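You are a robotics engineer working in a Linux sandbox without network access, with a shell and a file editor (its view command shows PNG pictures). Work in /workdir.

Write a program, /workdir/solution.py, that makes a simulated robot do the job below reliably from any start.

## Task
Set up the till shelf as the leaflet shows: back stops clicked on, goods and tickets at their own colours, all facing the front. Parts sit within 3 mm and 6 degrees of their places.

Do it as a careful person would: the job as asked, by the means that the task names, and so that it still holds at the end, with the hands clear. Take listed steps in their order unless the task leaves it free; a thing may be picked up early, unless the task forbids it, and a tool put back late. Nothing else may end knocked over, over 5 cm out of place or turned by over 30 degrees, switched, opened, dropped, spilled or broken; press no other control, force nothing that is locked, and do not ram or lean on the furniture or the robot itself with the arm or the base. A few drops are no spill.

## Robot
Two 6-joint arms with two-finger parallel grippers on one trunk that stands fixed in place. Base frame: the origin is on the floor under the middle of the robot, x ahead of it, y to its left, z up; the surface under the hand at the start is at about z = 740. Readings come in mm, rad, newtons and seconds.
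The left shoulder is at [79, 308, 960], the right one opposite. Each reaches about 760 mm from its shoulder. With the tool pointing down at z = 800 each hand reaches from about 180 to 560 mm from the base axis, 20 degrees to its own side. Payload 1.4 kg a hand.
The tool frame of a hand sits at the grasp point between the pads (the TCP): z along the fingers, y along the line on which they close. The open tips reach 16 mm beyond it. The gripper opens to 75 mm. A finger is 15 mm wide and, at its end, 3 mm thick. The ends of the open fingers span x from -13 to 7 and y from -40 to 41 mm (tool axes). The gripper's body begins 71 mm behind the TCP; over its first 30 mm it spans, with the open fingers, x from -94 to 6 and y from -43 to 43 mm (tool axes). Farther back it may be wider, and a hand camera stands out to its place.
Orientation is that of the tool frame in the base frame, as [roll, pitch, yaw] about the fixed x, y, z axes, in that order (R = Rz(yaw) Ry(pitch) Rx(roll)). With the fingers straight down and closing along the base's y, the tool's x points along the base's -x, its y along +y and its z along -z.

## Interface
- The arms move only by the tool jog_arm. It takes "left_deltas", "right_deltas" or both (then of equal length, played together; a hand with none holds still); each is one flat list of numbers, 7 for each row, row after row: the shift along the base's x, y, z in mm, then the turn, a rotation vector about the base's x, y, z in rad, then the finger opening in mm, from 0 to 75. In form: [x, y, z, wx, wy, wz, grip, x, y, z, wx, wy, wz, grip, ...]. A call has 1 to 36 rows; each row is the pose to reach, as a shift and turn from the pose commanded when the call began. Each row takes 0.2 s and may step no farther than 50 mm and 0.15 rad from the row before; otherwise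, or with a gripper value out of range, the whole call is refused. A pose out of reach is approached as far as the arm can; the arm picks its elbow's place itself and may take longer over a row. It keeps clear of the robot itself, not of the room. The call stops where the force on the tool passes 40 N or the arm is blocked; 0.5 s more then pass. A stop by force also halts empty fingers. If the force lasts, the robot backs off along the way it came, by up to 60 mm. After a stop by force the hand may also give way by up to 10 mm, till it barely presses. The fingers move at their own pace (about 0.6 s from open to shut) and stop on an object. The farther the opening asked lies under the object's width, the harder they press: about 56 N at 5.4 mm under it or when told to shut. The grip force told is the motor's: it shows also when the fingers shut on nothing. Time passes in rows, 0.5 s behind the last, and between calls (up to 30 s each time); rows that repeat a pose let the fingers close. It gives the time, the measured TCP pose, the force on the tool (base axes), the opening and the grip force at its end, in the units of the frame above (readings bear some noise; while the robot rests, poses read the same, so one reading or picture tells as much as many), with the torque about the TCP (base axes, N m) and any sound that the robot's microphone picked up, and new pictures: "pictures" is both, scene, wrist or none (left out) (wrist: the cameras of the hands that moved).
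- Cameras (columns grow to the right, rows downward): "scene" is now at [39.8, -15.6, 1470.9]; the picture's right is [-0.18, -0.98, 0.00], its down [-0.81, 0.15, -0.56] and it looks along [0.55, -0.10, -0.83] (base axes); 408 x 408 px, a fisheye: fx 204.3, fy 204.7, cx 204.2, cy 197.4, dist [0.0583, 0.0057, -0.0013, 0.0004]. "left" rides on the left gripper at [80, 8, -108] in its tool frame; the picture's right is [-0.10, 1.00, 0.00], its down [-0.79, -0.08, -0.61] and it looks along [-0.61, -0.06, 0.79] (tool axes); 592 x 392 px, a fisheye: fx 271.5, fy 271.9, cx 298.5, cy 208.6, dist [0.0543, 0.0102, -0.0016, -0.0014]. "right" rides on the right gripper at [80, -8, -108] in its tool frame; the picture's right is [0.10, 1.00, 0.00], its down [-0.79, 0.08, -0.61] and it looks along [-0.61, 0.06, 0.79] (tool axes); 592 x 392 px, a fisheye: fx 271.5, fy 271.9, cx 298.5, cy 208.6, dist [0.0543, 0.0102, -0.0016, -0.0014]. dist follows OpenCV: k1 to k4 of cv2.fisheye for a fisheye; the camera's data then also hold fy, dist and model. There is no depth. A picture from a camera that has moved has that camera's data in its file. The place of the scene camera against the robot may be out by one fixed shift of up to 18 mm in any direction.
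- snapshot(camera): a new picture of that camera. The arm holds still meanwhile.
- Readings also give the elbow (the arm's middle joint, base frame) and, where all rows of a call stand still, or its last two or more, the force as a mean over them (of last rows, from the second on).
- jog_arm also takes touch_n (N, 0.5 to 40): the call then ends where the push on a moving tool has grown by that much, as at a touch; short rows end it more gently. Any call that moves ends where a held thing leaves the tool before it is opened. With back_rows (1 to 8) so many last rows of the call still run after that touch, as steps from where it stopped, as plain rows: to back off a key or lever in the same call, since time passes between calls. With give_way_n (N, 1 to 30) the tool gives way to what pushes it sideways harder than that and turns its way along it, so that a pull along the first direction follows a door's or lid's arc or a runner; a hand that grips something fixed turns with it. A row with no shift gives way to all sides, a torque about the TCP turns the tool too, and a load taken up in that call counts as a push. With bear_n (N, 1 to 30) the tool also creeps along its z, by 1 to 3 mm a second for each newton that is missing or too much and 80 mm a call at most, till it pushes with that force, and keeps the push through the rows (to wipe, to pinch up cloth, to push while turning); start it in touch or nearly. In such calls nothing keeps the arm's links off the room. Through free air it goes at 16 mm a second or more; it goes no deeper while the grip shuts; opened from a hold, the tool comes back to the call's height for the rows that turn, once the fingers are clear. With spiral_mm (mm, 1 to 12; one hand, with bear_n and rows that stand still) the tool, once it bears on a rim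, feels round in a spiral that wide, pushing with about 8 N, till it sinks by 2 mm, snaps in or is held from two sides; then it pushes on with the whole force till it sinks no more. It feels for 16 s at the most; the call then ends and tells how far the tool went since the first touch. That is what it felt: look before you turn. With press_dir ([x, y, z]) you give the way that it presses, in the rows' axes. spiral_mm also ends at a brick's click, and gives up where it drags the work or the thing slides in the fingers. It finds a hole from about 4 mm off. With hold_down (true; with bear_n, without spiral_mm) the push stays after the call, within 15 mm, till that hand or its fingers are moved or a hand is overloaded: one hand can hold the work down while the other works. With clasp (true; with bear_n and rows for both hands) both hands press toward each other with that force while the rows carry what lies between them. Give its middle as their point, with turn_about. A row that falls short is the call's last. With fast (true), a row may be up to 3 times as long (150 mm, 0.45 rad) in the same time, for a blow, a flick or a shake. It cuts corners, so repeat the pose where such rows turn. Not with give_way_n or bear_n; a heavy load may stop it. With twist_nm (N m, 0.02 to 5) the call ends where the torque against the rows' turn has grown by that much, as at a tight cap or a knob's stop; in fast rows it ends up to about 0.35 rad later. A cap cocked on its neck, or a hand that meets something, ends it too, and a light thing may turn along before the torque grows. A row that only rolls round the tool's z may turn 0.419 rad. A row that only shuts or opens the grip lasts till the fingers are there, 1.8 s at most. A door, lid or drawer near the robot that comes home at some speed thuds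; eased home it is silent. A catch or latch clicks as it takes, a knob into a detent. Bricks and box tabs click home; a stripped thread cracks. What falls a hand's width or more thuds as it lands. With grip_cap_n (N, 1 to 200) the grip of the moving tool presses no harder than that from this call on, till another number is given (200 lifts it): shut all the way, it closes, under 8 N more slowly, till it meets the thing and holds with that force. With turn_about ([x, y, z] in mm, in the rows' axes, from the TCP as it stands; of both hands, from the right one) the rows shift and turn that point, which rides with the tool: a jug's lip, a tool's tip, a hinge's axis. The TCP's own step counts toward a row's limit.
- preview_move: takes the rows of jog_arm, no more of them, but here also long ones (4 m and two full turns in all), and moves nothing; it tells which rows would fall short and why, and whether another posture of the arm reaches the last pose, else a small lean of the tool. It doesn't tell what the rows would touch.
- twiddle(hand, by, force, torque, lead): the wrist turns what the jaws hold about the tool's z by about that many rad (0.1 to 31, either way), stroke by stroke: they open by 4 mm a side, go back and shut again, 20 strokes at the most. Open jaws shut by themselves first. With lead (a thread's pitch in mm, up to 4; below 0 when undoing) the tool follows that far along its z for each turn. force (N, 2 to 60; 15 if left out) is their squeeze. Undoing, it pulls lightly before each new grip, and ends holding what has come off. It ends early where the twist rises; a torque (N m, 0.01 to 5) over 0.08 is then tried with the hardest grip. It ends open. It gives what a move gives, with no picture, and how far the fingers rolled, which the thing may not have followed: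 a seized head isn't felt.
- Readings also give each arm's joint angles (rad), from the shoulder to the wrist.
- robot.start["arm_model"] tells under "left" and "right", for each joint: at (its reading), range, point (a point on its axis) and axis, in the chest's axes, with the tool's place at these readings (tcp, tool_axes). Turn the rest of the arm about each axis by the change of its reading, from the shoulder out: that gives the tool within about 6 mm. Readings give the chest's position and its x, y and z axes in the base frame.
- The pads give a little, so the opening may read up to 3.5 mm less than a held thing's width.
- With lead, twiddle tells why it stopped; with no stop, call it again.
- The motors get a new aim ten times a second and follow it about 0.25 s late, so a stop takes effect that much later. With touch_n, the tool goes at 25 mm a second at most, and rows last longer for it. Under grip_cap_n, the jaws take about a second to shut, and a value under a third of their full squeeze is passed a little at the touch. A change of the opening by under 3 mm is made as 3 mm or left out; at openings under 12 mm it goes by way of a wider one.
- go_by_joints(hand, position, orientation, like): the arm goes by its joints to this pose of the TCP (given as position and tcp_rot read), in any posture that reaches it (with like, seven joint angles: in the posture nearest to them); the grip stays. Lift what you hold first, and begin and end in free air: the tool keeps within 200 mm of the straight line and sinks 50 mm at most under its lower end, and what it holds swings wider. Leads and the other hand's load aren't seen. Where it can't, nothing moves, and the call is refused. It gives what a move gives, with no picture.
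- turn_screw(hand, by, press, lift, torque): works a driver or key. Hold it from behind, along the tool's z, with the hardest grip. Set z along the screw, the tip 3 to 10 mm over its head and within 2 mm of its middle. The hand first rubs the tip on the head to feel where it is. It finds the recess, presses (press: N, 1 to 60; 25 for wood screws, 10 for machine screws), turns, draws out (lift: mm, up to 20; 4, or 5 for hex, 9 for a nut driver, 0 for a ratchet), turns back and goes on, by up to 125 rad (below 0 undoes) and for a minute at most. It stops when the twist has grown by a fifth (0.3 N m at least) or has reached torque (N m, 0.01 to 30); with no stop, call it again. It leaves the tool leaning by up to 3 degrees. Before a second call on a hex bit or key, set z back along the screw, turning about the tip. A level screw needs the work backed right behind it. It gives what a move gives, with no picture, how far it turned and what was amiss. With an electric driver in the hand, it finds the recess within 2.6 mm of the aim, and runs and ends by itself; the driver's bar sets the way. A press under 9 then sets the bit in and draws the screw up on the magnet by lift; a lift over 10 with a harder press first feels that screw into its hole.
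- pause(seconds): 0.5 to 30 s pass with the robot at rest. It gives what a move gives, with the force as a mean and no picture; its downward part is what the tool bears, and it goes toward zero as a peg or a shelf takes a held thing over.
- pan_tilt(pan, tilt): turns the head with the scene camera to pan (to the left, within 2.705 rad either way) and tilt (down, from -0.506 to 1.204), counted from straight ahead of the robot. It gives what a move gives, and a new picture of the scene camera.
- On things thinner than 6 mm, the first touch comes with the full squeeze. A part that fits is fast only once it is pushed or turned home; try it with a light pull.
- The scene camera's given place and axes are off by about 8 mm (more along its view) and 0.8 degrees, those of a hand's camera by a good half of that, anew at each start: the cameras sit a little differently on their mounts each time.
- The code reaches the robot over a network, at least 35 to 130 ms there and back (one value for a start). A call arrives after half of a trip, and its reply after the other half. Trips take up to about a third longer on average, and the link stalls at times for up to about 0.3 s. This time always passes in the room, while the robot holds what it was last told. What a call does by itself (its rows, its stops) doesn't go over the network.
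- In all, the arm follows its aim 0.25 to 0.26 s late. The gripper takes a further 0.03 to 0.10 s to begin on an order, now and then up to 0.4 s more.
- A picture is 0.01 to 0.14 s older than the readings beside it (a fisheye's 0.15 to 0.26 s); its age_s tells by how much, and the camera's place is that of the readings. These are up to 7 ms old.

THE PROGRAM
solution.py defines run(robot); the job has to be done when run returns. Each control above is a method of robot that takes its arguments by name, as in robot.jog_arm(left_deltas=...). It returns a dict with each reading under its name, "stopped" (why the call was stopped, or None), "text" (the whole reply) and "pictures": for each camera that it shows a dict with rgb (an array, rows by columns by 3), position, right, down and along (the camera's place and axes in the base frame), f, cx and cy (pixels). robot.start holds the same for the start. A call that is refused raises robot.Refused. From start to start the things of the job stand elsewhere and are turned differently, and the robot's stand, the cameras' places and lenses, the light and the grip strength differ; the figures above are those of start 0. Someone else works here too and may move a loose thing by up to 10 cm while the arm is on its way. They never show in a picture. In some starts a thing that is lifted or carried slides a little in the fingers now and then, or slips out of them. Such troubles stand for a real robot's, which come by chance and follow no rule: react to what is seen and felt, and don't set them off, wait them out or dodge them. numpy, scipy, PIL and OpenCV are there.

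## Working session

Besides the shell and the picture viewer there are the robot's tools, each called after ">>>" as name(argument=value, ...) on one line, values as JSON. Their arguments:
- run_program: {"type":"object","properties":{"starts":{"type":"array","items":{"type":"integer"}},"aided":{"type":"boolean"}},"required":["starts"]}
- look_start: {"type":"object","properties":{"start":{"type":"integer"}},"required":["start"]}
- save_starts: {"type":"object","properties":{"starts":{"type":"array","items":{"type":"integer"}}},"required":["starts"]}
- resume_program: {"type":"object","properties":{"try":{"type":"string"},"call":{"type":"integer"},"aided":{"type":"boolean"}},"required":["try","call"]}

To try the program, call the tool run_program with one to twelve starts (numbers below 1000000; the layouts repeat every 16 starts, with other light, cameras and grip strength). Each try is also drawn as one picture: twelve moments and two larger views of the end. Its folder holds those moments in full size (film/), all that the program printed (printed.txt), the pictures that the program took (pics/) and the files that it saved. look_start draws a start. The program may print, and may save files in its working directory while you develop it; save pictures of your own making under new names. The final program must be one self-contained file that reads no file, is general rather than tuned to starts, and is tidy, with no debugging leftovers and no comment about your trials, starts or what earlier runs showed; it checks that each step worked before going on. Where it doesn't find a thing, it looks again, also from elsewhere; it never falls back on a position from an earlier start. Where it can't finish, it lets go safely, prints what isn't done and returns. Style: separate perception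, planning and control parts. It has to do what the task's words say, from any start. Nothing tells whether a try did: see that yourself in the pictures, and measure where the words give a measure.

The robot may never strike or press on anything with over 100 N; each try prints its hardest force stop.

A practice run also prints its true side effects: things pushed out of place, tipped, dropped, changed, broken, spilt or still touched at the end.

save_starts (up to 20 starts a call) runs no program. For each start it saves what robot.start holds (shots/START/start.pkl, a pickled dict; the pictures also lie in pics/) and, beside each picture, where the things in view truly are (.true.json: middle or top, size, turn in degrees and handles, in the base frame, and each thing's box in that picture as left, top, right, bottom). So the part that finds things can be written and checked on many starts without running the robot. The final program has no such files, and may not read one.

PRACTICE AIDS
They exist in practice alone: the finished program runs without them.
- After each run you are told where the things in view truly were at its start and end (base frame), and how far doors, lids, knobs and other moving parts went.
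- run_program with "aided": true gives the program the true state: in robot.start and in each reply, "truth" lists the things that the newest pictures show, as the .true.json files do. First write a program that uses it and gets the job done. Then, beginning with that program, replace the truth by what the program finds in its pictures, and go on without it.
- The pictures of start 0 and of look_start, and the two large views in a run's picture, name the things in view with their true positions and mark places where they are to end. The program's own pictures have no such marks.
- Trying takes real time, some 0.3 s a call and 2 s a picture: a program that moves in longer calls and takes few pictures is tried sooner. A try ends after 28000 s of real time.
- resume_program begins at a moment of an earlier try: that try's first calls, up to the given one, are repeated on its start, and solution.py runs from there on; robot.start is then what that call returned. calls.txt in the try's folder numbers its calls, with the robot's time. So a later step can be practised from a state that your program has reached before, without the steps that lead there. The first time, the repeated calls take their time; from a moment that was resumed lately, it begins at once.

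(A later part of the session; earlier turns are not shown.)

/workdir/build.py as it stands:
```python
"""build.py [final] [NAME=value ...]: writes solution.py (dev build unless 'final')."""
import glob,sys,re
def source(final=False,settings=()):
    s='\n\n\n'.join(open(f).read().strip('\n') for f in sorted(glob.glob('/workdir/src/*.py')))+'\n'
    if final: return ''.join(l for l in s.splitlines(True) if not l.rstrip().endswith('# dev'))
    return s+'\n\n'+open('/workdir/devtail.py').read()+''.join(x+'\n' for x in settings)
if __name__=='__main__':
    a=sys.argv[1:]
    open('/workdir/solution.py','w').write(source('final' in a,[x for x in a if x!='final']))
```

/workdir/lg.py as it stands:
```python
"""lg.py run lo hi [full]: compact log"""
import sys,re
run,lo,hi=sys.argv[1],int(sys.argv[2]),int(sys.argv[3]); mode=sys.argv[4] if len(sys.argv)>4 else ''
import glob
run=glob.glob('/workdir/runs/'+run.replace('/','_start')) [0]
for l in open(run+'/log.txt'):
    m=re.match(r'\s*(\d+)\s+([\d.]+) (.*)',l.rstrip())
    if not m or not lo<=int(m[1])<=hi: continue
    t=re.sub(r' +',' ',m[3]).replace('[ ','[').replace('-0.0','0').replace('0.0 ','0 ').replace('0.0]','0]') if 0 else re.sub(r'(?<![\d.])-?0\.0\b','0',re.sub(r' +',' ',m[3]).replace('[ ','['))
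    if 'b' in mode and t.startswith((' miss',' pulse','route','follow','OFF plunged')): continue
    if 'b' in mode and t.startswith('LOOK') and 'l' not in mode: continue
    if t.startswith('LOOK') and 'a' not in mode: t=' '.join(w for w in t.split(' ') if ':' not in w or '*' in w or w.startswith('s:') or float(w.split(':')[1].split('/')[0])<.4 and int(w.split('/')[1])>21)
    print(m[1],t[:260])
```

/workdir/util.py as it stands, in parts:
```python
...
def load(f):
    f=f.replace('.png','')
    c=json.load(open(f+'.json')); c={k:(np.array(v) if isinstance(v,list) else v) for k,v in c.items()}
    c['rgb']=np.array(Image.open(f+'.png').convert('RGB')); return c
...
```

```bash
cd /workdir && cat src/g_job.py
```

```text
# ======================================================================================
# The job
# ======================================================================================

GATE_HOVER, GATE_EXCESS = 5.0, 4.0
PROBES = ((0, 0), (0, 0), (-1, 0), (1, 0), (0, 1), (0, -1))
CLICK_FORCES = (17, 21, 24, 27)
HEAD_POSES = ((0.2, 0.95), (0.55, 0.95), (-0.25, 0.95))
SWEEP_POINTS = ((560, -330), (560, -80), (560, 150), (560, 380), (500, 620))
ROUNDS, TRIES_EACH_ROUND, SETBACKS_ALLOWED = 5, 3, 25


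def weighting(axes, leeway, way=None):
    """Weighs a twist by the leeway in a part's axes. With a way down, the miss counts where that way ends."""
    weights = np.kron(np.eye(2), axes[:3, :3].T)
    if way is not None:
        weights[:2, 2] += weights[:2, :3] @ (way + UP)
    return weights / np.reshape(leeway, (6, 1))


class Job:
    def __init__(self, robot):
        self.robot = robot
        self.arms = {side: Arm(robot, side) for side in SIGN}
        self.models = [arm.model for arm in self.arms.values()]
        self.bench, self.steps, self.goals, self.upset, self.setbacks = None, [], [], False, 0

    # ---- getting about

    def room(self, arm):
        return Room([thing for thing in self.bench.things if thing is not arm.load], arm.model)

    def go(self, arm, joints):
        for other in self.arms.values():
            if other is not arm:
                self.park(other)
        self.route(arm, joints)

    def route(self, arm, joints):
        vias = plan_route(arm.model, self.room(arm), arm.joints, joints, arm.balls())
        log('route', arm, vias)  # dev
        if vias is None:
            raise Setback('there is no clear route')
        arm.travel(vias)

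    def park(self, arm):
        if not arm.parked:
            self.route(arm, PARKED[arm.side])
            arm.parked = True

    def withdraw(self, arm):
        """Takes the open hand straight away from what is between its fingers."""
        _, away = way_out(arm.model, self.room(arm), arm.tool(), round(arm.asked_opening))
        arm.slide([shifted(arm.tool(), STANDOFF * unit(UP - arm.tool()[:3, 2])) if away is None else away])

    def favourite(self):
        return next((arm.model for arm in self.arms.values() if not arm.parked), None)

    # ---- looking

    def look(self, arm, focus=None):
        return self.bench.look(arm, arm.picture(), focus)

    def look_down(self, arm, point, focus=None, swing=0.0):
        self.go(arm, vantage(arm.model, point, swing=swing))
        return self.look(arm, focus)

    def scene_picture(self, pan, tilt):
        self.robot.pan_tilt(pan=pan, tilt=tilt)
        self.robot.pause(seconds=0.5)
        return Picture(self.robot.snapshot(camera='scene')['pictures']['scene'])

    def survey(self):
        """Looks over the desk with the scene camera till the shelf and all parts are found."""
        for head in HEAD_POSES:
            if self.bench and not self.bench.missing(self.goals):
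                break
            picture = self.scene_picture(*head)
            if self.bench is None:
                place, score = find_shelf(picture)
                if score < 0.45:
                    continue
                self.bench = Bench(picture, place)
                self.steps = leaflet(self.bench.shelf.place)
                self.goals = sum(self.steps, [])
            self.bench.search(self.bench.scene_view(picture), self.bench.missing(self.goals))
        log('survey', self)  # dev

    def calibrate(self, arm):
        for swing in (0.0, 0.2, -0.2):
            if not arm.model.calibrated:
                self.look_down(arm, self.bench.shelf.place[:3, 3], swing=swing)
        if not arm.model.calibrated:
            raise Setback(f'the {arm.side} camera does not find the shelf')

    def spare_parts(self, kinds):
        placed = [goal.part for goal in self.goals]
        return [part for part in self.bench.parts if part.kind in kinds and part not in placed]

    def sweep(self, kind):
        """Looks over the desk with the hand cameras till a part of this kind is found."""
        for x, y in SWEEP_POINTS:
            if not self.spare_parts([kind]):
                arm = self.arms['left' if y > 0 else 'right']
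                self.calibrate(arm)
                self.bench.search(self.look_down(arm, np.array([x, y, DESK_Z])), [kind])

    def lose(self, part):
        self.bench.forget(part)
        for goal in self.goals:
            if goal.part is part:
                goal.part = None

    # ---- taking a part

    def choose(self, goal):
        """The part for a goal, with an eye on the goals that draw on the same parts."""
        if goal.part:
            return goal.part
        self.sweep(goal.kind)
        parts = self.spare_parts([goal.kind])
        if not parts:
            raise Setback(f'no {goal.kind.name} is to be found')
        if len(parts) == 1:
            return parts[0]
        kinds = [other.kind for step in self.steps if goal in step for other in step]
        pending = [other for other in self.goals if other.kind in kinds and not other.part and other is not goal]
        return choose_part(self.models, self.bench.things, self.spare_parts(kinds), [goal] + pending)[1]

    def approach(self, part, goal):
        """Brings a hand close to a part, with the part in sight."""
        seen = False
        for _ in range(6):
            transfer = plan_transfer(self.models, self.bench.things, part, goal, self.favourite())
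            if transfer is None:
                raise Setback(f'the {part.name} cannot be brought there')
            log('plan', transfer)  # dev
            arm = self.arms[transfer.arm.side]
            if not arm.model.calibrated:
                self.calibrate(arm)
                continue
            if seen and distance_between(arm.tool(), transfer.standoff) < 45:
                return arm, transfer
            arm.asked_opening = part.kind.opening
            self.go(arm, arm.model.reach(transfer.standoff)[0])
            seen = self.look(arm, part).shows(part)
            if not seen and not self.look_down(arm, part.place[:3, 3], part).shows(part):
                self.lose(part)
                raise Setback(f'the {part.name} is not where it was')
        raise Setback(f'the {part.name} cannot be approached')

    def pick(self, arm, transfer):
        part = transfer.part
        weights = weighting(part.place, (2 if part.kind.stands else 0.8, 2, 2, 2 * DEG, 5 * DEG, 2 * DEG))
        arm.slide([transfer.standoff] * (distance_between(arm.tool(), transfer.standoff) > 15)
                  + [part.place @ transfer.grasp])
        self.look(arm, part)
        if distance_between(arm.tool(), part.place @ transfer.grasp) > 35:
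            raise Setback(f'the {part.name} has been moved')
        arm.settle(part.place @ transfer.grasp, (0, 0, 0), weights, 4)
        arm.take(part)
        for goal in self.goals:
            if goal.part is part:
                goal.part = None
                return self.lift(arm, goal)
        arm.slide([shifted(arm.tool(), LIFT * UP)])

    # ---- setting a part down

    def lift(self, arm, goal):
        """Takes the held part straight up out of a goal."""
        arm.weight = arm.load.kind.weight
        rise = goal.hover[2] - goal.offset_of(arm.load)[2]
        if rise > 5:
            arm.slide([shifted(arm.tool(), rise * UP)])

    def watch(self, arm):
        """Looks at the held part, which turns in the fingers if it is pushed onto a rim."""
        grip = arm.grip
        self.look(arm)
        if norm(difference(arm.grip, grip)[3:]) > 4 * DEG:
            raise Setback(f'the {arm.load.name} has turned in the fingers')

    def line_up(self, arm, passage, leeway):
        """Brings the held part to where a plunge takes it through a passage."""
        way = arm.plunge_way(passage[:3, 3])
        weights = weighting(passage, np.insert(leeway, 2, 3.0), way)
        for attempt in range(4):
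            tool = shifted(passage, -GATE_HOVER * way) @ inverse(arm.grip)
            if np.abs(arm.model.exactly(tool) - arm.joints).max() > 0.06:
                arm.slide([tool])
            if not arm.settle(tool, arm.grip[:3, 3], weights) and attempt > 0:
                return
            self.watch(arm)

    def pass_gate(self, arm, goal, gate, scatter):
        """Takes the held part through a gate. If it sticks, tries again to the sides, as far out as the scatter."""
        part = arm.load
        for probe in scatter * np.array(PROBES):
            if not can_place(arm.model, self.room(arm), goal, arm.grip):
                raise Setback(f'the {part.name} has slid too far in the fingers')
            self.line_up(arm, goal.at(gate.offset + np.r_[gate.leeway[:2] * probe, 0]), gate.leeway)
            log('offset', 'lined', goal, part)  # dev
            for shake in (False, True, True):
                arm.plunge(part.place[:3, 3], gate.left(part.kind, goal.offset_of(part)) + GATE_EXCESS, shake)
                log('offset', 'plunged', goal, part)  # dev
                self.watch(arm)
                log('offset', 'seen', goal, part)  # dev
                offset = goal.offset_of(part)
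                aside = (np.abs(offset[:2] - gate.offset[:2]) - gate.leeway[:2]).max()
                if gate.left(part.kind, offset) < 0:
                    if gate is goal.gates[-1] and aside > 2:
                        raise Setback(f'the {part.name} has gone down beside its place')
                    return
                if aside > 1.2:
                    break
        raise Setback(f'the {part.name} does not go in')

    def seat(self, arm, goal):
        """Brings a part that is through its gates to the bottom, and pushes it home."""
        part = arm.load
        if goal.offset_of(part)[2] > 2 or part.kind is DIVIDER_KIND:
            arm.slide([goal.seat @ inverse(arm.grip)], 6)
        if goal.clicks:
            for force in CLICK_FORCES:
                arm.press(force)
                if arm.heard_click:
                    return
            raise Setback(f'the {part.name} does not click on')
        if goal.push:
            arm.press(goal.push)
        self.look(arm)
        log('offset', 'seated', goal, part)  # dev
        offset = goal.offset_of(part)
        if goal in self.goals and (norm(offset[:2]) > 3 or offset[2] > 7):
            raise Setback(f'the {part.name} does not sit right')

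    def lower(self, arm, goal):
        """Takes the held part to a goal and down into it."""
        for scatter in (1, 2, 3):
            try:
                self.go(arm, arm.model.reach(goal.at(goal.hover) @ inverse(arm.grip))[0])
                self.look(arm)
                if goal in self.goals and goal.kind is GOODS_KINDS[BLUE]:
                    goal.gates[0].offset[1] = mouth(goal, [other.part for other in self.steps[0]])
                    log('mouth', goal.gates[0].offset, [_truth(other.part) for other in self.steps[0]])  # dev
                for gate in goal.gates:
                    self.pass_gate(arm, goal, gate, scatter)
                return self.seat(arm, goal)
            except Setback as setback:
                log('RETRY', setback)  # dev
                if not arm.holds():
                    raise
                if goal.clicks and arm.heard_click:
                    return
                self.lift(arm, goal)
                if scatter == 3 or not can_place(arm.model, self.room(arm), goal, arm.grip):
                    raise setback

    def put(self, arm, goal):
        """Sets the held part into a goal, lets it go, and checks that it stays there."""
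        part = arm.load
        self.lower(arm, goal)
        arm.let_go(part.kind.release)
        goal.part, goal.done = part, goal.clicks
        part.place = goal.settled(part)
        part.expect(part.kind.play, part.place)
        self.withdraw(arm)
        goal.viewpoint = arm, arm.joints
        if goal in self.goals:
            return self.check(goal)
        self.look(arm, part)
        part.expect(*((SPREAD_STANDING,) if part.kind.stands else (SPREAD_RACKED, part.place)))

    def check(self, goal):
        """Looks at a part from where the hand left it, and in doubt from above."""
        part, (arm, joints) = goal.part, goal.viewpoint
        if arm.joints is not joints:
            self.go(arm, joints)
        seen = self.look(arm, part).shows(part)
        log('offset', 'left', goal, part)  # dev
        if not goal.clicks and (not seen or part.kind.stands and not goal.met_by(part)):
            seen = self.look_down(arm, part.place[:3, 3], part).shows(part)
            log('offset', 'again', goal, part)  # dev
        goal.done = goal.clicks or seen and goal.met_by(part)
        if not goal.done:
            raise Setback(f'the {part.name} has not stayed in its place')
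        part.expect(part.kind.play, goal.settled(part))

    def check_tickets(self, step):
        """A ticket that is let go a little off the upright sinks slowly to one side of its pocket."""
        tickets = [goal for goal in step if goal.kind in TICKET_KINDS.values()]
        if tickets:
            self.robot.pause(seconds=30)
        for goal in tickets[::-1]:
            self.check(goal)

    # ---- the whole

    def set_aside(self, arm):
        """Puts the held part back in its rack or on the desk. Failing that, lets it down where it is."""
        part = arm.load
        for rest in itertools.islice(plan_rests(arm.model, self.bench.things, part, arm.grip), 2):
            try:
                return self.put(arm, rest)
            except Setback:
                if not arm.holds():
                    raise
        tools = [shifted(arm.tool(), -drop * UP) for drop in range(0, 400, 2)]
        arm.slide([tools[np.argmax(self.room(arm).clearance(tools, arm.balls()) < 1)]])
        arm.let_go(part.kind.release)
        self.lose(part)
        self.withdraw(arm)

    def recover(self):
        """Frees the hands, takes them out of the way, and looks for what has been lost."""
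        for arm in self.arms.values():
            if arm.holds():
                self.set_aside(arm)
            elif arm.load:
                self.lose(arm.load)
                arm.let_go(arm.load.kind.opening)
            elif self.room(arm).clearance([arm.tool()], arm.balls())[0] < 20:
                self.withdraw(arm)
        if self.bench.missing(self.goals):
            self.clear_hands()
            self.survey()

    def attempt(self, name, step, *arguments):
        """Does a step, after making good the last setback. Tells whether that went well."""
        try:
            if self.upset:
                self.recover()
            self.upset = False
            step(*arguments)
        except (Setback, self.robot.Refused) as setback:
            log('SETBACK', setback)  # dev
            print(f'{name}: {setback}')
            self.upset, self.setbacks = True, self.setbacks + 1
        return not self.upset

    def carry(self, goal):
        arm, transfer = self.approach(self.choose(goal), goal)
        self.pick(arm, transfer)
        self.put(arm, transfer.goal)

    def clear_hands(self):
        for arm in self.arms.values():
            self.park(arm)

    def complete(self, step):
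        """Works on a step of the leaflet, and tells whether all its goals are met."""
        for _ in range(ROUNDS):
            for goal, _ in itertools.product(step, range(TRIES_EACH_ROUND)):
                if not goal.done and self.setbacks < SETBACKS_ALLOWED:
                    self.attempt(goal.name, self.carry, goal)
            if all(goal.done for goal in step) and self.attempt('second look', self.check_tickets, step):
                return True
        return False

    def do(self):
        for arm in self.arms.values():
            arm.jump(PARKED[arm.side])
            arm.parked = True
        self.survey()
        if self.bench is None:
            return print('Nothing is done: the shelf was not found.')
        for step in self.steps:
            step = [goal for goal in step if not skipped(goal)]  # dev
            if not self.complete(step):
                break
        for _ in range(3):
            if self.attempt('clearing the hands', self.clear_hands):
                break
        undone = [goal.name for goal in self.goals if not goal.done]
        undone = [goal.name for goal in self.goals if not goal.done and not skipped(goal)]  # dev
        print('Not done: ' + ', '.join(undone) if undone else 'The shelf is set up.')


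def run(robot):
    Job(robot).do()
```

```bash
cd /workdir && python lg.py 029/79 322 366 l | cut -c1-210; cat tmp/sl.py | head -30; sed -n '328,331p;339,342p;350,353p' runs/029_start79/calls.txt | cut -c1-200
```

```text
323 survey [501.3 303.2] 0.1 [('divider', 501, 268), ('divider', 501, 352), ('blue ticket', 426, 578), ('green ticket', 486, 578), ('pink ticket', 546, 578), ('green bottle', 525, -33), ('green bottle', 486, 23
323 PLAN green bottle [525.0 -33.0 740.0] yaw -30 -> front green bottle [447.0 233.0] left tilt 30 yaw 0 cost 6.3
323 route left [[504, -21, 921]]
324 follow l 19 rows, short [5 5 4 2 -1 4] [-1 1 -1 -1 1 -1] mm [0.4 3.1 -4.1] open 54.2
325 LOOK l tool [-1.9 -0.4 -2.7] [0.5 0.3 -0.2] gb*:0.98/194 bb:0.12/49 col 0.93
325 PLAN green bottle [525.0 -32.0 740.0] yaw -29 -> front green bottle [447.0 233.0] left tilt 30 yaw 0 cost 6.3
326 follow l 5 rows, short [-1 1 -2 0 0 -1] [1 1 1 -1 0 -1] mm [0.1 -0.6 0.2] open 54.2
327 LOOK l tool [-0.2 1.3 -0.9] [0.3 0.2 0] gb*:0.93/245 bb:0.15/59 col 0.93
327  miss [0 -0.9 0.6 -0.1 -0.1 -0.2]
328 grip 0 -> 23.0 N 41.1 None
329 follow l 3 rows, short [0 -6 -12 3 -1 0] [0 -1 -1 1 0 0] mm [1.8 -1.7 6.5] open 23.0
329 route left [[463, 13, 933], [360, 240, 962], [428, 226, 962]]
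330 !! ['heard: thud', 'stopped in row 10 (left hand): the held thing left the tool; the commanded pose is now the measured one']
330 RETRY the left arm was stopped: stopped in row 10 (left hand): the held thing left the tool; the commanded pose is now the measured one
330 SETBACK the left arm was stopped: stopped in row 10 (left hand): the held thing left the tool; the commanded pose is now the measured one
331 grip 54.0 -> 53.8 N 0.1 None
331 route left [[127, 500, 1031]]
332 follow l 14 rows, short [-3 -2 -6 8 -2 -5] [1 1 -1 1 -1 1] mm [1.0 -1.1 1.9] open 53.8
335 survey [501.3 303.2] 0.1 [('divider', 501, 268), ('divider', 501, 352), ('blue ticket', 426, 578), ('green ticket', 486, 578), ('pink ticket', 546, 578), ('green bottle', 486, 233), ('pink bottle', 504, 135
335 PLAN green bottle [422.0 156.0 740.0] yaw -15 -> front green bottle [447.0 233.0] left tilt 20 yaw 0 cost 4.3
335 route left [[406, 160, 923]]
336 follow l 15 rows, short [-1 -5 0 5 0 4] [-1 1 1 -1 1 -1] mm [-1.0 0.2 1.3] open 53.8
337 LOOK l tool [2.6 -0.7 1.8] [-0.4 -0.5 0.3] s:0.85/286 bb:0.03/67 gb*:0.86/162 col 0.93
337 PLAN green bottle [421.0 157.0 740.0] yaw -13 -> front green bottle [447.0 233.0] left tilt 20 yaw 0 cost 4.3
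338 follow l 5 rows, short [3 3 -7 3 0 -6] [0 1 1 -1 1 -1] mm [1.6 0 0.7] open 53.8
339 LOOK l tool [0.1 0 0.1] [0 0 -0.1] s:0.85/258 gb*:0.86/208 col 0.94
339  miss [0.8 0.2 0.3 -0.1 0 0.1]
340 grip 0 -> 23.0 N 39.6 None
341 !! ['stopped in row 5 (left hand): the held thing left the tool; the commanded pose is now the measured one']
341 SETBACK the left arm was stopped: stopped in row 5 (left hand): the held thing left the tool; the commanded pose is now the measured one
342 grip 54.0 -> 53.8 N 0.1 None
342 route left [[127, 502, 1032]]
343 follow l 15 rows, short [1 6 -5 1 -3 -1] [1 -1 -1 1 -1 1] mm [0.7 1.0 -0.1] open 53.8
346 survey [501.3 303.2] 0.1 [('divider', 501, 268), ('divider', 501, 352), ('blue ticket', 426, 578), ('green ticket', 486, 578), ('pink ticket', 546, 578), ('green bottle', 486, 233), ('pink bottle', 503, 135
346 PLAN green bottle [426.0 156.0 740.0] yaw -15 -> front green bottle [447.0 233.0] left tilt 20 yaw 0 cost 4.3
346 route left [[410, 160, 923]]
347 follow l 16 rows, short [-3 -2 -3 7 1 1] [-1 1 1 -1 1 -1] mm [-0.9 -0.5 1.5] open 53.8
348 LOOK l tool [0.1 -0.1 -0.1] [0 -0.1 0] s:0.88/293 bb:0.01/70 gb*:0.83/155 col 0.92
348 PLAN green bottle [426.0 156.0 740.0] yaw -14 -> front green bottle [447.0 233.0] left tilt 20 yaw 0 cost 4.3
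349 follow l 5 rows, short [1 -2 1 -4 -1 0] [0 1 1 -1 1 -1] mm [0.9 -0.1 0.6] open 53.8
350 LOOK l tool [-0.3 -0.4 0.1] [0 0.1 -0.1] s:0.84/262 gb*:0.84/206 col 0.94
350  miss [0.5 0.3 0.2 -0.1 -0.1 -0.1]
351 grip 0 -> 22.8 N 40.9 None
352 !! ['stopped in row 5 (left hand): the held thing left the tool; the commanded pose is now the measured one']
352 SETBACK the left arm was stopped: stopped in row 5 (left hand): the held thing left the tool; the commanded pose is now the measured one
353 grip 54.0 -> 54.0 N 0 None
353 route left [[128, 501, 1032]]
354 follow l 15 rows, short [7 0 -1 1 -3 3] [1 -1 -1 1 -1 1] mm [-1.0 0 0.1] open 54.0
357 survey [501.3 303.2] 0.1 [('divider', 501, 268), ('divider', 501, 352), ('blue ticket', 426, 578), ('green ticket', 486, 578), ('pink ticket', 546, 578), ('green bottle', 486, 233), ('pink bottle', 503, 135
357 PLAN pink bottle [503.0 135.0 740.0] yaw -0 -> front pink bottle [453.0 380.0] left tilt 20 yaw 0 cost 1.4
357 route left [[487, 135, 919]]
358 follow l 16 rows, short [0 11 -13 5 4 0] [-1 1 -1 -1 1 -1] mm [1.9 0.2 -1.3] open 58.0
359 LOOK l tool [-0.2 0.8 -0.3] [-0.1 0 0.1] s:0.81/107 pb*:0.75/159 bb:0.06/106 col 0.95
359 PLAN pink bottle [504.0 135.0 740.0] yaw -1 -> front pink bottle [453.0 380.0] left tilt 20 yaw 0 cost 1.4
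360 follow l 5 rows, short [-2 2 -9 3 -1 -1] [1 1 1 -1 0 1] mm [1.4 -1.7 1.4] open 58.0
361 LOOK l tool [0.2 0 0.1] [0 -0.1 0.1] s:0.74/101 pb*:0.79/194 bb:0.02/106 col 0.96
361  miss [0.6 -0.8 0.7 -0.1 0 -0.4]
362 grip 0 -> 27.0 N 40.8 None
363 follow l 3 rows, short [1 -5 -6 2 0 1] [0 -1 -1 1 0 0] mm [1.5 0.1 3.5] open 27.0
363 route left [[430, 143, 1065], [434, 387, 1043], [434, 387, 958]]
364 follow l 20 rows, short [-3 -4 -8 0 0 -3] [1 -1 1 -1 -1 1] mm [2.3 -0.8 3.8] open 27.0
365 LOOK l tool [0.6 -1.0 0] [-0.3 -0.1 0] grip [-0.3 -1.8 0.7] [-1.0 0.1 -0.4] s:0.86/282 bb:0.03/68 pb*:0.79/162 col 0.97
366 follow l 3 rows, short [-2 -1 -1 4 -1 -1] [-1 1 0 -1 1 -1] mm [-0.5 -1.0 0.5] open 27.0
366  miss [-0.4 -0.8 0.2 -0.1 0.1 0]
import re,glob,sys
for f in sorted(glob.glob('/workdir/runs/0*/log.txt')):
    if f.split('/')[-2][:3] < '018': continue
    first=False; out=[]; n=0
    for l in open(f):
        if re.search(r' grip 0\.0 ->',l): first=True; n+=1
        m=re.search(r'^\s*(\d+).*LOOK.* grip \[([^\]]*)\] \[([^\]]*)\].* (\w+)\*:',l)
        if m:
            t=[float(x) for x in m[2].split()]; r=[float(x) for x in m[3].split()]
            if first and (max(map(abs,t))>2.5 or max(map(abs,r))>2.5): out.append('%s:%s %s %s'%(m[1],m[4],t,r))
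            first=False
    print(f.split('/')[-2],n,out[:6])
328 529.8 s jog_arm
329 531.5 s jog_arm
330 534.7 s jog_arm
331 535.9 s jog_arm
339 550.6 s snapshot
340 553.1 s jog_arm
341 554.9 s jog_arm
342 556.1 s jog_arm
350 571.2 s snapshot
351 573.8 s jog_arm
352 575.5 s jog_arm
353 576.8 s jog_arm
```

```bash
cd /workdir && cat dev.py; cat ov.py; ls runs | tr '\n' ' '; ls runs/029_start79 runs/027_start35; ls shots | tr '\n' ' '; df -h . | tail -1
```

```text
import os; os.environ.setdefault('OMP_NUM_THREADS','1'); os.environ.setdefault('OPENBLAS_NUM_THREADS','1')
import sys,pickle,json,time,glob; sys.path.insert(0,'/workdir')
import build,util
exec(compile(build.source(),'SRC','exec'))
np.set_printoptions(precision=1,suppress=True,linewidth=170,floatmode="fixed")
def draw(view,sc=2,box=None,flip=True,things=None):
    pic=view.picture; im=cv2.resize(pic.rgb,None,fx=sc,fy=sc,interpolation=cv2.INTER_CUBIC)
    for t in things or view.traced():
        o=view.outline(t,1.5 if sc>2 else 2.5); px,_=o.seen(pic,inverse(view.camera)@t.place)
        for q,cr in zip(px,o.before==o.behind):
            cv2.circle(im,tuple(np.rint(((q+.5)*sc-.5)*16).astype(int)),8,(0,255,255) if cr else (255,0,0) if view.lacks(t) else (255,255,0),-1,cv2.LINE_AA,4)
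    if box: im=im[box[1]*sc:box[3]*sc,box[0]*sc:box[2]*sc]
    return im[::-1,::-1].copy() if flip else im
KINDS={k.name:k for k in [DIVIDER_KIND,STOP_KIND,*GOODS_KINDS.values(),*TICKET_KINDS.values()]}
def looks(run):
    L=[e for e in pickle.load(open(run+'/log.pkl','rb')) if e[0]=='look']
    F=sorted((f for f in glob.glob(run+'/pics/*.png') if 'scene' not in f and '/000_' not in f),key=lambda f:int(f.split('/')[-1].split('_')[0]))
    return {e[1]:e+(f,) for e,f in zip(L,F)}
def view_of(run,e):
    _,n,side,q,op,mount,cam0,doubt,cam,left,grip,things,w,f=e
    pic=Picture(util.load(f)); T=[];R=[]
    for name,place,spread,rider in things:
        t=Part(KINDS[name],place,spread) if name in KINDS else Thing(name,{'shelf':SHELF,'racks':RACKS,'hand':hand_mask(round(op))}[name],place,spread)
        (R if rider else T).append(t)
    return View(pic,cam,doubt,T,R)
"""ov.py run scale n n n [x0 y0 x1 y1 as box=..] -> tmp/a.png"""
from dev import *
run=sys.argv[1]; sc=float(sys.argv[2]); L=looks(run); ims=[]; box=None; cols=None; raw=False
for a in sys.argv[3:]:
    if a.startswith('box='): box=list(map(int,a[4:].split(','))); continue
    if a.startswith('cols='): cols=int(a[5:]); continue
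    if a=='raw': raw=not raw; continue
    v=view_of(run,L[int(a)]); k=max(2,int(np.ceil(sc)))
    im=draw(v,k) if not raw else cv2.resize(v.picture.rgb,None,fx=k,fy=k,interpolation=cv2.INTER_CUBIC)[::-1,::-1].copy()
    if box: im=im[box[1]*k:box[3]*k,box[0]*k:box[2]*k]
    im=cv2.resize(im,None,fx=sc/k,fy=sc/k,interpolation=cv2.INTER_AREA); cv2.putText(im,a,(4,16),0,.6,(255,255,0),2); ims.append(im)
util.save(ims,'tmp/a.png',cols or min(len(ims),max(1,1800//ims[0].shape[1])))
002_start1 003_start0 004_start0 005_start0 006_start0 007_start0 008_start0 008_start1 008_start2 008_start3 008_start4 008_start5 008_start6 008_start7 009_start10 009_start11 009_start12 009_start13 009_start14 009_start15 009_start8 009_start9 010_start0 011_start0 011_start1 011_start5 012_start0 013_start0 013_start1 013_start5 014_start0 015_start0 016_start0 017_start0 018_start0 018_start1 018_start5 019_start0 019_start5 020_start16 020_start21 021_start16 022_start32 022_start35 022_start37 022_start38 022_start41 022_start46 023_start35 024_start32 024_start37 024_start41 025_start1 025_start32 025_start37 026_start1 026_start32 026_start37 027_start17 027_start35 027_start38 028_start52 028_start54 028_start58 028_start67 029_start66 029_start71 029_start72 029_start75 029_start76 029_start77 029_start79 runs/027_start35:
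calls.txt
film
film.png
log.pkl
log.txt
pics
printed.txt
solution.py

runs/029_start79:
calls.txt
film
film.png
log.pkl
log.txt
pics
printed.txt
solution.py
0 1 10 11 12 13 14 15 2 3 4 5 6 7 8 9 /dev/vda        252G  4.7G   77G   6% /
```

```bash
cd /workdir && python tmp/sl.py | cut -c1-260; grep -c "held thing left" runs/0*/log.txt | grep -v ":0"; grep -h "grip 0.0 ->" runs/029_start79/log.txt | awk '{printf "%s:%s/%s ", $1,$6,$8}'; echo; grep -h "grip 0.0 ->" runs/027_start35/log.txt | awk '{printf "%s:%s/%s ", $1,$6,$8}'; cat util.py
```

```text
018_start0 15 ['448:bt [1.1, 0.0, 0.3] [0.3, -2.7, 0.4]']
018_start1 14 []
018_start5 12 ['96:bs [-6.3, 1.7, 0.5] [0.5, 0.3, -0.8]', '241:pb [18.5, -1.4, -2.7] [-0.6, -7.7, 1.4]']
019_start0 0 []
019_start5 0 []
020_start16 4 ['205:gt [29.1, -0.9, 3.5] [-1.4, -31.2, 0.9]']
020_start21 3 ['21:bt [1.5, -0.2, -2.8] [0.2, -3.3, 0.2]']
021_start16 0 []
022_start32 3 []
022_start35 12 ['593:pb [-12.5, -1.7, -10.2] [-0.1, 2.6, 0.6]', '715:bb [-9.1, -1.2, -6.1] [-0.5, 1.3, 0.3]', '761:gb [-8.2, -0.5, -4.4] [-0.1, 1.0, 0.6]']
022_start37 24 []
022_start38 12 ['195:d [-26.3, -1.0, 0.4] [-0.7, 31.3, -0.6]']
022_start41 4 ['154:d [-1.1, 0.0, 2.7] [0.4, 2.4, 1.9]', '233:d [-38.0, -0.3, 7.9] [-0.3, 31.0, -0.0]']
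022_start46 16 ['174:bb [2.7, 0.7, -0.2] [0.2, -1.3, -0.6]', '423:bt [-0.0, 0.1, -5.2] [0.3, 0.6, 0.1]']
023_start35 0 []
024_start32 15 []
024_start37 16 []
024_start41 15 ['159:bb [3.3, -0.3, 0.4] [-0.2, -1.1, -0.0]']
025_start1 10 ['33:pt [-1.8, -0.0, -0.0] [-0.2, 3.1, 0.1]', '161:pt [-0.5, 2.2, -2.2] [3.5, -0.9, -2.5]']
025_start32 13 []
025_start37 13 ['204:bt [-1.0, -0.0, 0.1] [-0.2, 2.7, 0.1]']
026_start1 28 []
026_start32 30 ['113:bt [1.4, -0.2, 0.4] [-0.3, -3.0, 0.2]']
026_start37 28 []
027_start17 16 ['155:bb [3.0, -0.0, 0.4] [0.0, -1.1, 0.3]', '246:bb [5.0, 0.4, -3.3] [0.2, -2.6, -0.1]']
027_start35 12 ['271:pb [1.2, -0.2, -3.5] [-0.0, -0.3, 0.4]']
027_start38 17 []
028_start52 21 []
028_start54 21 ['152:bb [4.5, -0.9, -3.6] [-0.3, -2.2, 0.3]']
028_start58 16 []
028_start67 15 []
029_start66 15 []
029_start71 15 []
029_start72 20 []
029_start75 20 []
029_start76 20 ['134:bs [-2.1, 1.1, -4.3] [1.0, 0.1, -0.0]', '410:gt [0.1, 0.1, -4.7] [0.2, -0.9, 0.1]']
029_start77 16 []
029_start79 15 []
runs/020_start16/log.txt:3
runs/022_start35/log.txt:4
runs/022_start37/log.txt:3
runs/027_start35/log.txt:3
runs/029_start79/log.txt:10
13:2.0/59.1 38:2.0/58.6 58:39.0/59.4 80:38.8/58.6 102:38.8/59.5 121:48.8/17.4 133:48.8/17.4 185:48.8/17.4 235:22.8/40.0 269:26.8/40.6 328:23.0/41.1 340:23.0/39.6 351:22.8/40.9 362:27.0/40.8 417:22.8/41.0 
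13:2.0/60.0 36:2.0/59.9 62:38.8/60.3 83:38.8/59.4 109:38.8/59.6 132:39.0/59.3 154:48.8/17.5 172:48.8/18.1 236:22.8/41.3 268:26.8/41.2 347:22.8/41.4 411:26.8/41.2 import json, numpy as np, cv2
from PIL import Image
def load(f):
    f=f.replace('.png','')
    c=json.load(open(f+'.json')); c={k:(np.array(v) if isinstance(v,list) else v) for k,v in c.items()}
    c['rgb']=np.array(Image.open(f+'.png').convert('RGB')); return c
def camR(c):
    M=np.c_[c['right'],c['down'],c['along']]; u,_,v=np.linalg.svd(M); return u@v
def proj_cam(c,P):
    r=np.hypot(P[...,0],P[...,1])+1e-9; th=np.arctan2(r,P[...,2]); k=c['dist']; t2=th*th
    d=th*(1+t2*(k[0]+t2*(k[1]+t2*(k[2]+t2*k[3]))))/r
    return np.stack([c['f']*d*P[...,0]+c['cx'],c['fy']*d*P[...,1]+c['cy']],-1)
def proj(c,P): return proj_cam(c,(np.asarray(P,float)-c['position'])@camR(c))
def ray_cam(c,uv):
    uv=np.asarray(uv,float); x=(uv[...,0]-c['cx'])/c['f']; y=(uv[...,1]-c['cy'])/c['fy']; d=np.hypot(x,y)+1e-12; th=d.copy(); k=c['dist']
    for _ in range(12):
        t2=th*th; th=d/(1+t2*(k[0]+t2*(k[1]+t2*(k[2]+t2*k[3]))))
    return np.stack([np.sin(th)*x/d,np.sin(th)*y/d,np.cos(th)],-1)
def ray(c,uv): return ray_cam(c,uv)@camR(c).T
def ortho(c,O,U,V,w,h,s):
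    a,b=np.meshgrid(np.arange(int(w*s))/s,np.arange(int(h*s))/s)
    P=np.asarray(O,float)+a[...,None]*np.asarray(U,float)+b[...,None]*np.asarray(V,float)
    m=proj(c,P).astype(np.float32); return cv2.remap(c['rgb'],m[...,0],m[...,1],cv2.INTER_CUBIC)
def crop(f,x0,y0,x1,y1,s,rot=True,grid=20):
    im=np.array(Image.open(f).convert('RGB'))
    xs=np.arange(x0,x1,1/s); ys=np.arange(y0,y1,1/s)
    if rot: xs=xs[::-1]; ys=ys[::-1]
    X,Y=np.meshgrid(xs,ys); o=cv2.remap(im,X.astype(np.float32),Y.astype(np.float32),cv2.INTER_CUBIC)
    if grid:
        for x in range(int(np.ceil(x0/grid))*grid,x1,grid):
            i=int(np.argmin(abs(xs-x))); cv2.line(o,(i,0),(i,8),(255,255,0)); cv2.putText(o,str(x),(i-12,20),0,.4,(255,255,0))
        for y in range(int(np.ceil(y0/grid))*grid,y1,grid):
            i=int(np.argmin(abs(ys-y))); cv2.line(o,(0,i),(8,i),(255,255,0)); cv2.putText(o,str(y),(10,i+4),0,.4,(255,255,0))
    return o
def save(ims,f,cols=None):
    if not isinstance(ims,list): ims=[ims]
    cols=cols or len(ims); w=max(i.shape[1] for i in ims); h=max(i.shape[0] for i in ims)
    W=np.zeros((h*((len(ims)+cols-1)//cols),w*cols,3),np.uint8)
    for k,i in enumerate(ims): W[h*(k//cols):h*(k//cols)+i.shape[0],w*(k%cols):w*(k%cols)+i.shape[1]]=i
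    Image.fromarray(W).save(f)
```

```bash
cd /workdir && for r in 020_start16 022_start35 022_start37 027_start35 029_start79; do echo == $r; grep -E "PLAN|!!.*held thing left|grip 0.0" runs/$r/log.txt | grep -B2 "held thing left" | cut -c1-170; done; python lg.py 027/35 153 176 b | cut -c1-200
```

```text
== 020_start16
 237  294.6 PLAN pink ticket [563.0 218.0 748.0] yaw -0 -> pink ticket [425.0  21.0] left tilt 38 yaw 0 cost 20.6
 240  298.6 grip 0.0 -> 47.3 N 30.2 None
 544  637.5 !! ['stopped in row 3 (left hand): the held thing left the tool; the commanded pose is now the measured one']
== 022_start35
  34   54.0 PLAN divider [542.0 -77.0 761.0] yaw 0 -> right divider [539.0 -78.0] right tilt 20 yaw 0 cost 3.5
  38   59.5 grip 0.0 -> 2.0 N 60.0 None
 583  688.1 !! ['stopped in row 1 (right hand): the held thing left the tool; the commanded pose is now the measured one']
--
 743  897.5 PLAN green bottle [ 434.0 -221.0  740.0] yaw 9 -> front green bottle [ 484.0 -114.0] right tilt 20 yaw 0 cost 5.2
 745  901.6 PLAN green bottle [ 437.0 -221.0  740.0] yaw 11 -> front green bottle [ 484.0 -114.0] right tilt 20 yaw 0 cost 5.2
 749  908.1 !! ['stopped in row 1 (right hand): the held thing left the tool; the commanded pose is now the measured one']
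 749  908.1 grip 0.0 -> 0.0 N 14.5 stopped in row 1 (right hand): the held thing left the tool; the commanded pose is now the measured one
== 022_start37
3675 4024.5 PLAN blue box [665.0 250.0 740.0] yaw 25 -> front blue box [442.0 322.0] left tilt 45 yaw 0 cost 13.5
3679 4030.6 grip 0.0 -> 48.6 N 17.3 None
3781 4170.6 !! ["left hand out of reach, approached as far as the arm can: row 15 (row 15: the arm would meet the robot's body; short by 9.0 mm and 0.017 rad)", 'stopped 
== 027_start35
 151  221.2 PLAN blue box [ 644.0 -233.0  740.0] yaw 2 -> rear blue box [520.0 -35.0] right tilt 35 yaw 0 cost 10.2
 154  226.2 grip 0.0 -> 48.8 N 17.5 None
 156  230.9 !! ['stopped in row 4 (right hand): the held thing left the tool; the commanded pose is now the measured one']
== 029_start79
 117  184.2 PLAN blue box [586.0  90.0 740.0] yaw -39 -> rear blue box [483.0 310.0] left tilt 30 yaw 0 cost 8.4
 121  190.9 grip 0.0 -> 48.8 N 17.4 None
 123  196.0 !! ['stopped in row 7 (left hand): the held thing left the tool; the commanded pose is now the measured one']
--
 325  524.9 PLAN green bottle [525.0 -32.0 740.0] yaw -29 -> front green bottle [447.0 233.0] left tilt 30 yaw 0 cost 6.3
 328  529.8 grip 0.0 -> 23.0 N 41.1 None
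 330  534.7 !! ['heard: thud', 'stopped in row 10 (left hand): the held thing left the tool; the commanded pose is now the measured one']
--
 337  546.9 PLAN green bottle [421.0 157.0 740.0] yaw -13 -> front green bottle [447.0 233.0] left tilt 20 yaw 0 cost 4.3
 340  553.1 grip 0.0 -> 23.0 N 39.6 None
 341  554.9 !! ['stopped in row 5 (left hand): the held thing left the tool; the commanded pose is now the measured one']
--
 348  567.4 PLAN green bottle [426.0 156.0 740.0] yaw -14 -> front green bottle [447.0 233.0] left tilt 20 yaw 0 cost 4.3
 351  573.8 grip 0.0 -> 22.8 N 40.9 None
 352  575.5 !! ['stopped in row 5 (left hand): the held thing left the tool; the commanded pose is now the measured one']
154 grip 0 -> 48.8 N 17.5 None
156 !! ['stopped in row 4 (right hand): the held thing left the tool; the commanded pose is now the measured one']
156 RETRY the right arm was stopped: stopped in row 4 (right hand): the held thing left the tool; the commanded pose is now the measured one
156 SETBACK the right arm was stopped: stopped in row 4 (right hand): the held thing left the tool; the commanded pose is now the measured one
157 grip 72.0 -> 72.2 N 0.2 None
167 survey [538.0 -41.7] -0.2 [('divider', 538, -77), ('divider', 538, 7), ('blue ticket', 463, 234), ('green ticket', 524, 234), ('pink ticket', 584, 233), ('green bottle', 436, -222), ('green bottle
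167 PLAN blue box [438.0 -324.0 740.0] yaw -13 -> rear blue box [520.0 -35.0] right tilt 30 yaw 0 cost 7.8
169 PLAN blue box [438.0 -323.0 740.0] yaw -13 -> rear blue box [520.0 -35.0] right tilt 30 yaw 0 cost 7.8
172 grip 0 -> 48.8 N 18.1 None
175 mouth [-5.0 0.3 55.0] ['T err [-0.1 0.5 0.2] yaw 0/0 tilt 4/4', 'T err [0.1 3.7 0.2] yaw -0/0 tilt 4/5']
```

```bash
cd /workdir && cat tmp/ed.py && cat tmp/t14.py && cat build.py && ls exp*.py && python - <<'E'
import json
t=json.load(open('shots/0/pics/000_scene.true.json')) if False else None
import glob
f=glob.glob('shots/0/**/*scene*.true.json',recursive=True)[0]
for t in json.load(open(f)): print({k:t[k] for k in t if k not in('box',)})
E
```

```text
def sub(f,a,b,n=1):
    f='/workdir/'+(f if '/' in f or f.endswith('.py') else 'src/'+f+'.py')
    s=open(f).read(); assert s.count(a)>=1,(f,a); assert n==0 or s.count(a)==1,('many',f,a); open(f,'w').write(s.replace(a,b))
def between(f,a,b,new):
    """replaces from the start of a up to (not including) b"""
    f='/workdir/'+(f if '/' in f or f.endswith('.py') else 'src/'+f+'.py')
    s=open(f).read(); i=s.index(a); j=s.index(b,i+1) if b else len(s); open(f,'w').write(s[:i]+new+s[j:])
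import sys; sys.path.insert(0,'/workdir')
from dev import *
LAY=pickle.load(open('tmp/layouts.pkl','rb'))
SH={s:(534,-50) for s in range(16)}; SH.update({s:(534,-100) for s in (1,4,14)}); SH.update({s:(484,300) for s in (5,6,10,15)})
KN={'hand gel bottle':GOODS_KINDS[GREEN],'bubble mix bottle':GOODS_KINDS[PINK],'cotton bud box':GOODS_KINDS[BLUE],'back stop':STOP_KIND,'shelf divider':DIVIDER_KIND,**{COLOUR_NAMES[c]+' price ticket':k for c,k in TICKET_KINDS.items()}}
for s in (map(int,sys.argv[1:]) if sys.argv[1:] else range(16)):
    t0=time.time(); sh=upright(SH[s][0]+6,SH[s][1],740); steps=leaflet(sh); goals=sum(steps,[])
    parts=[Part(KN[t['name']],upright(*t['centre'][:2],t['foot_top_z'][0],(t['yaw']+90)*DEG),None) for t in LAY[s] if t['name'] in KN]
    things=[Thing('shelf',SHELF,sh),Thing('racks',RACKS,sh)]+parts
    arms=[ArmModel(x,nominal_mount(x)[0]) for x in SIGN]; fav=None; out=[]; q={a:PARKED[a.side] for a in arms}
    for g in goals:
        while g.part is None:
            kinds=[o.kind for st in steps if g in st for o in st]; sp=[p for p in parts if p.kind in kinds and p not in [o.part for o in goals]]; mine=[p for p in sp if p.kind is g.kind]
            tr=plan_transfer(arms,things,mine[0] if len(mine)==1 else choose_part(arms,things,sp,[g]+[o for o in goals if o.kind in kinds and not o.part and o is not g])[1],g,fav)
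            if tr is None: out.append('NONE:'+g.name); break
            a=tr.arm; z=tr.grasp[:3,2]; txt='%s%s%.0f/%.0f'%('>' if tr.goal is not g else '',a.side[0].upper(),np.arccos(-z[2])/DEG,tr.cost)
            if fav and fav is not a:
                if plan_route(fav,Room(things,fav),q[fav],PARKED[fav.side],hand_balls(60)) is None: txt+='!park'
                q[fav]=PARKED[fav.side]
            fav=a
            if plan_route(a,Room(things,a),q[a],a.reach(tr.standoff)[0],hand_balls(g.kind.opening)) is None: txt+='!go'
            rest=[t for t in things if t is not tr.part]
            if plan_route(a,Room(rest,a),a.reach(shifted(tr.part.place@tr.grasp,LIFT*UP))[0],a.reach(tr.goal.at(tr.goal.hover)@tr.grasp)[0],loaded_balls(g.kind,inverse(tr.grasp))) is None: txt+='!carry'
            if not can_place(a,Room(rest,a),tr.goal,inverse(tr.grasp)): txt+='!can'
            tr.part.place=tr.goal.place; tr.goal.part=tr.part
            q[a]=a.reach(way_out(a,Room(things,a),tr.goal.place@tr.grasp,g.kind.release)[1])[0]; out.append(txt)
    print(s,' '.join(out),'%.0fs'%(time.time()-t0),flush=True)
"""build.py [final] [NAME=value ...]: writes solution.py (dev build unless 'final')."""
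import glob,sys,re
def source(final=False,settings=()):
    s='\n\n\n'.join(open(f).read().strip('\n') for f in sorted(glob.glob('/workdir/src/*.py')))+'\n'
    if final: return ''.join(l for l in s.splitlines(True) if not l.rstrip().endswith('# dev'))
    return s+'\n\n'+open('/workdir/devtail.py').read()+''.join(x+'\n' for x in settings)
if __name__=='__main__':
    a=sys.argv[1:]
    open('/workdir/solution.py','w').write(source('final' in a,[x for x in a if x!='final']))
exp1.py
exp10.py
exp11.py
exp12.py
exp13.py
exp14.py
exp2.py
exp3.py
exp4.py
exp5.py
exp6.py
exp7.py
exp8.py
exp9.py
explore_head.pyTraceback (most recent call last):
  File "<stdin>", line 5, in <module>
TypeError: string indices must be integers, not 'str'
```

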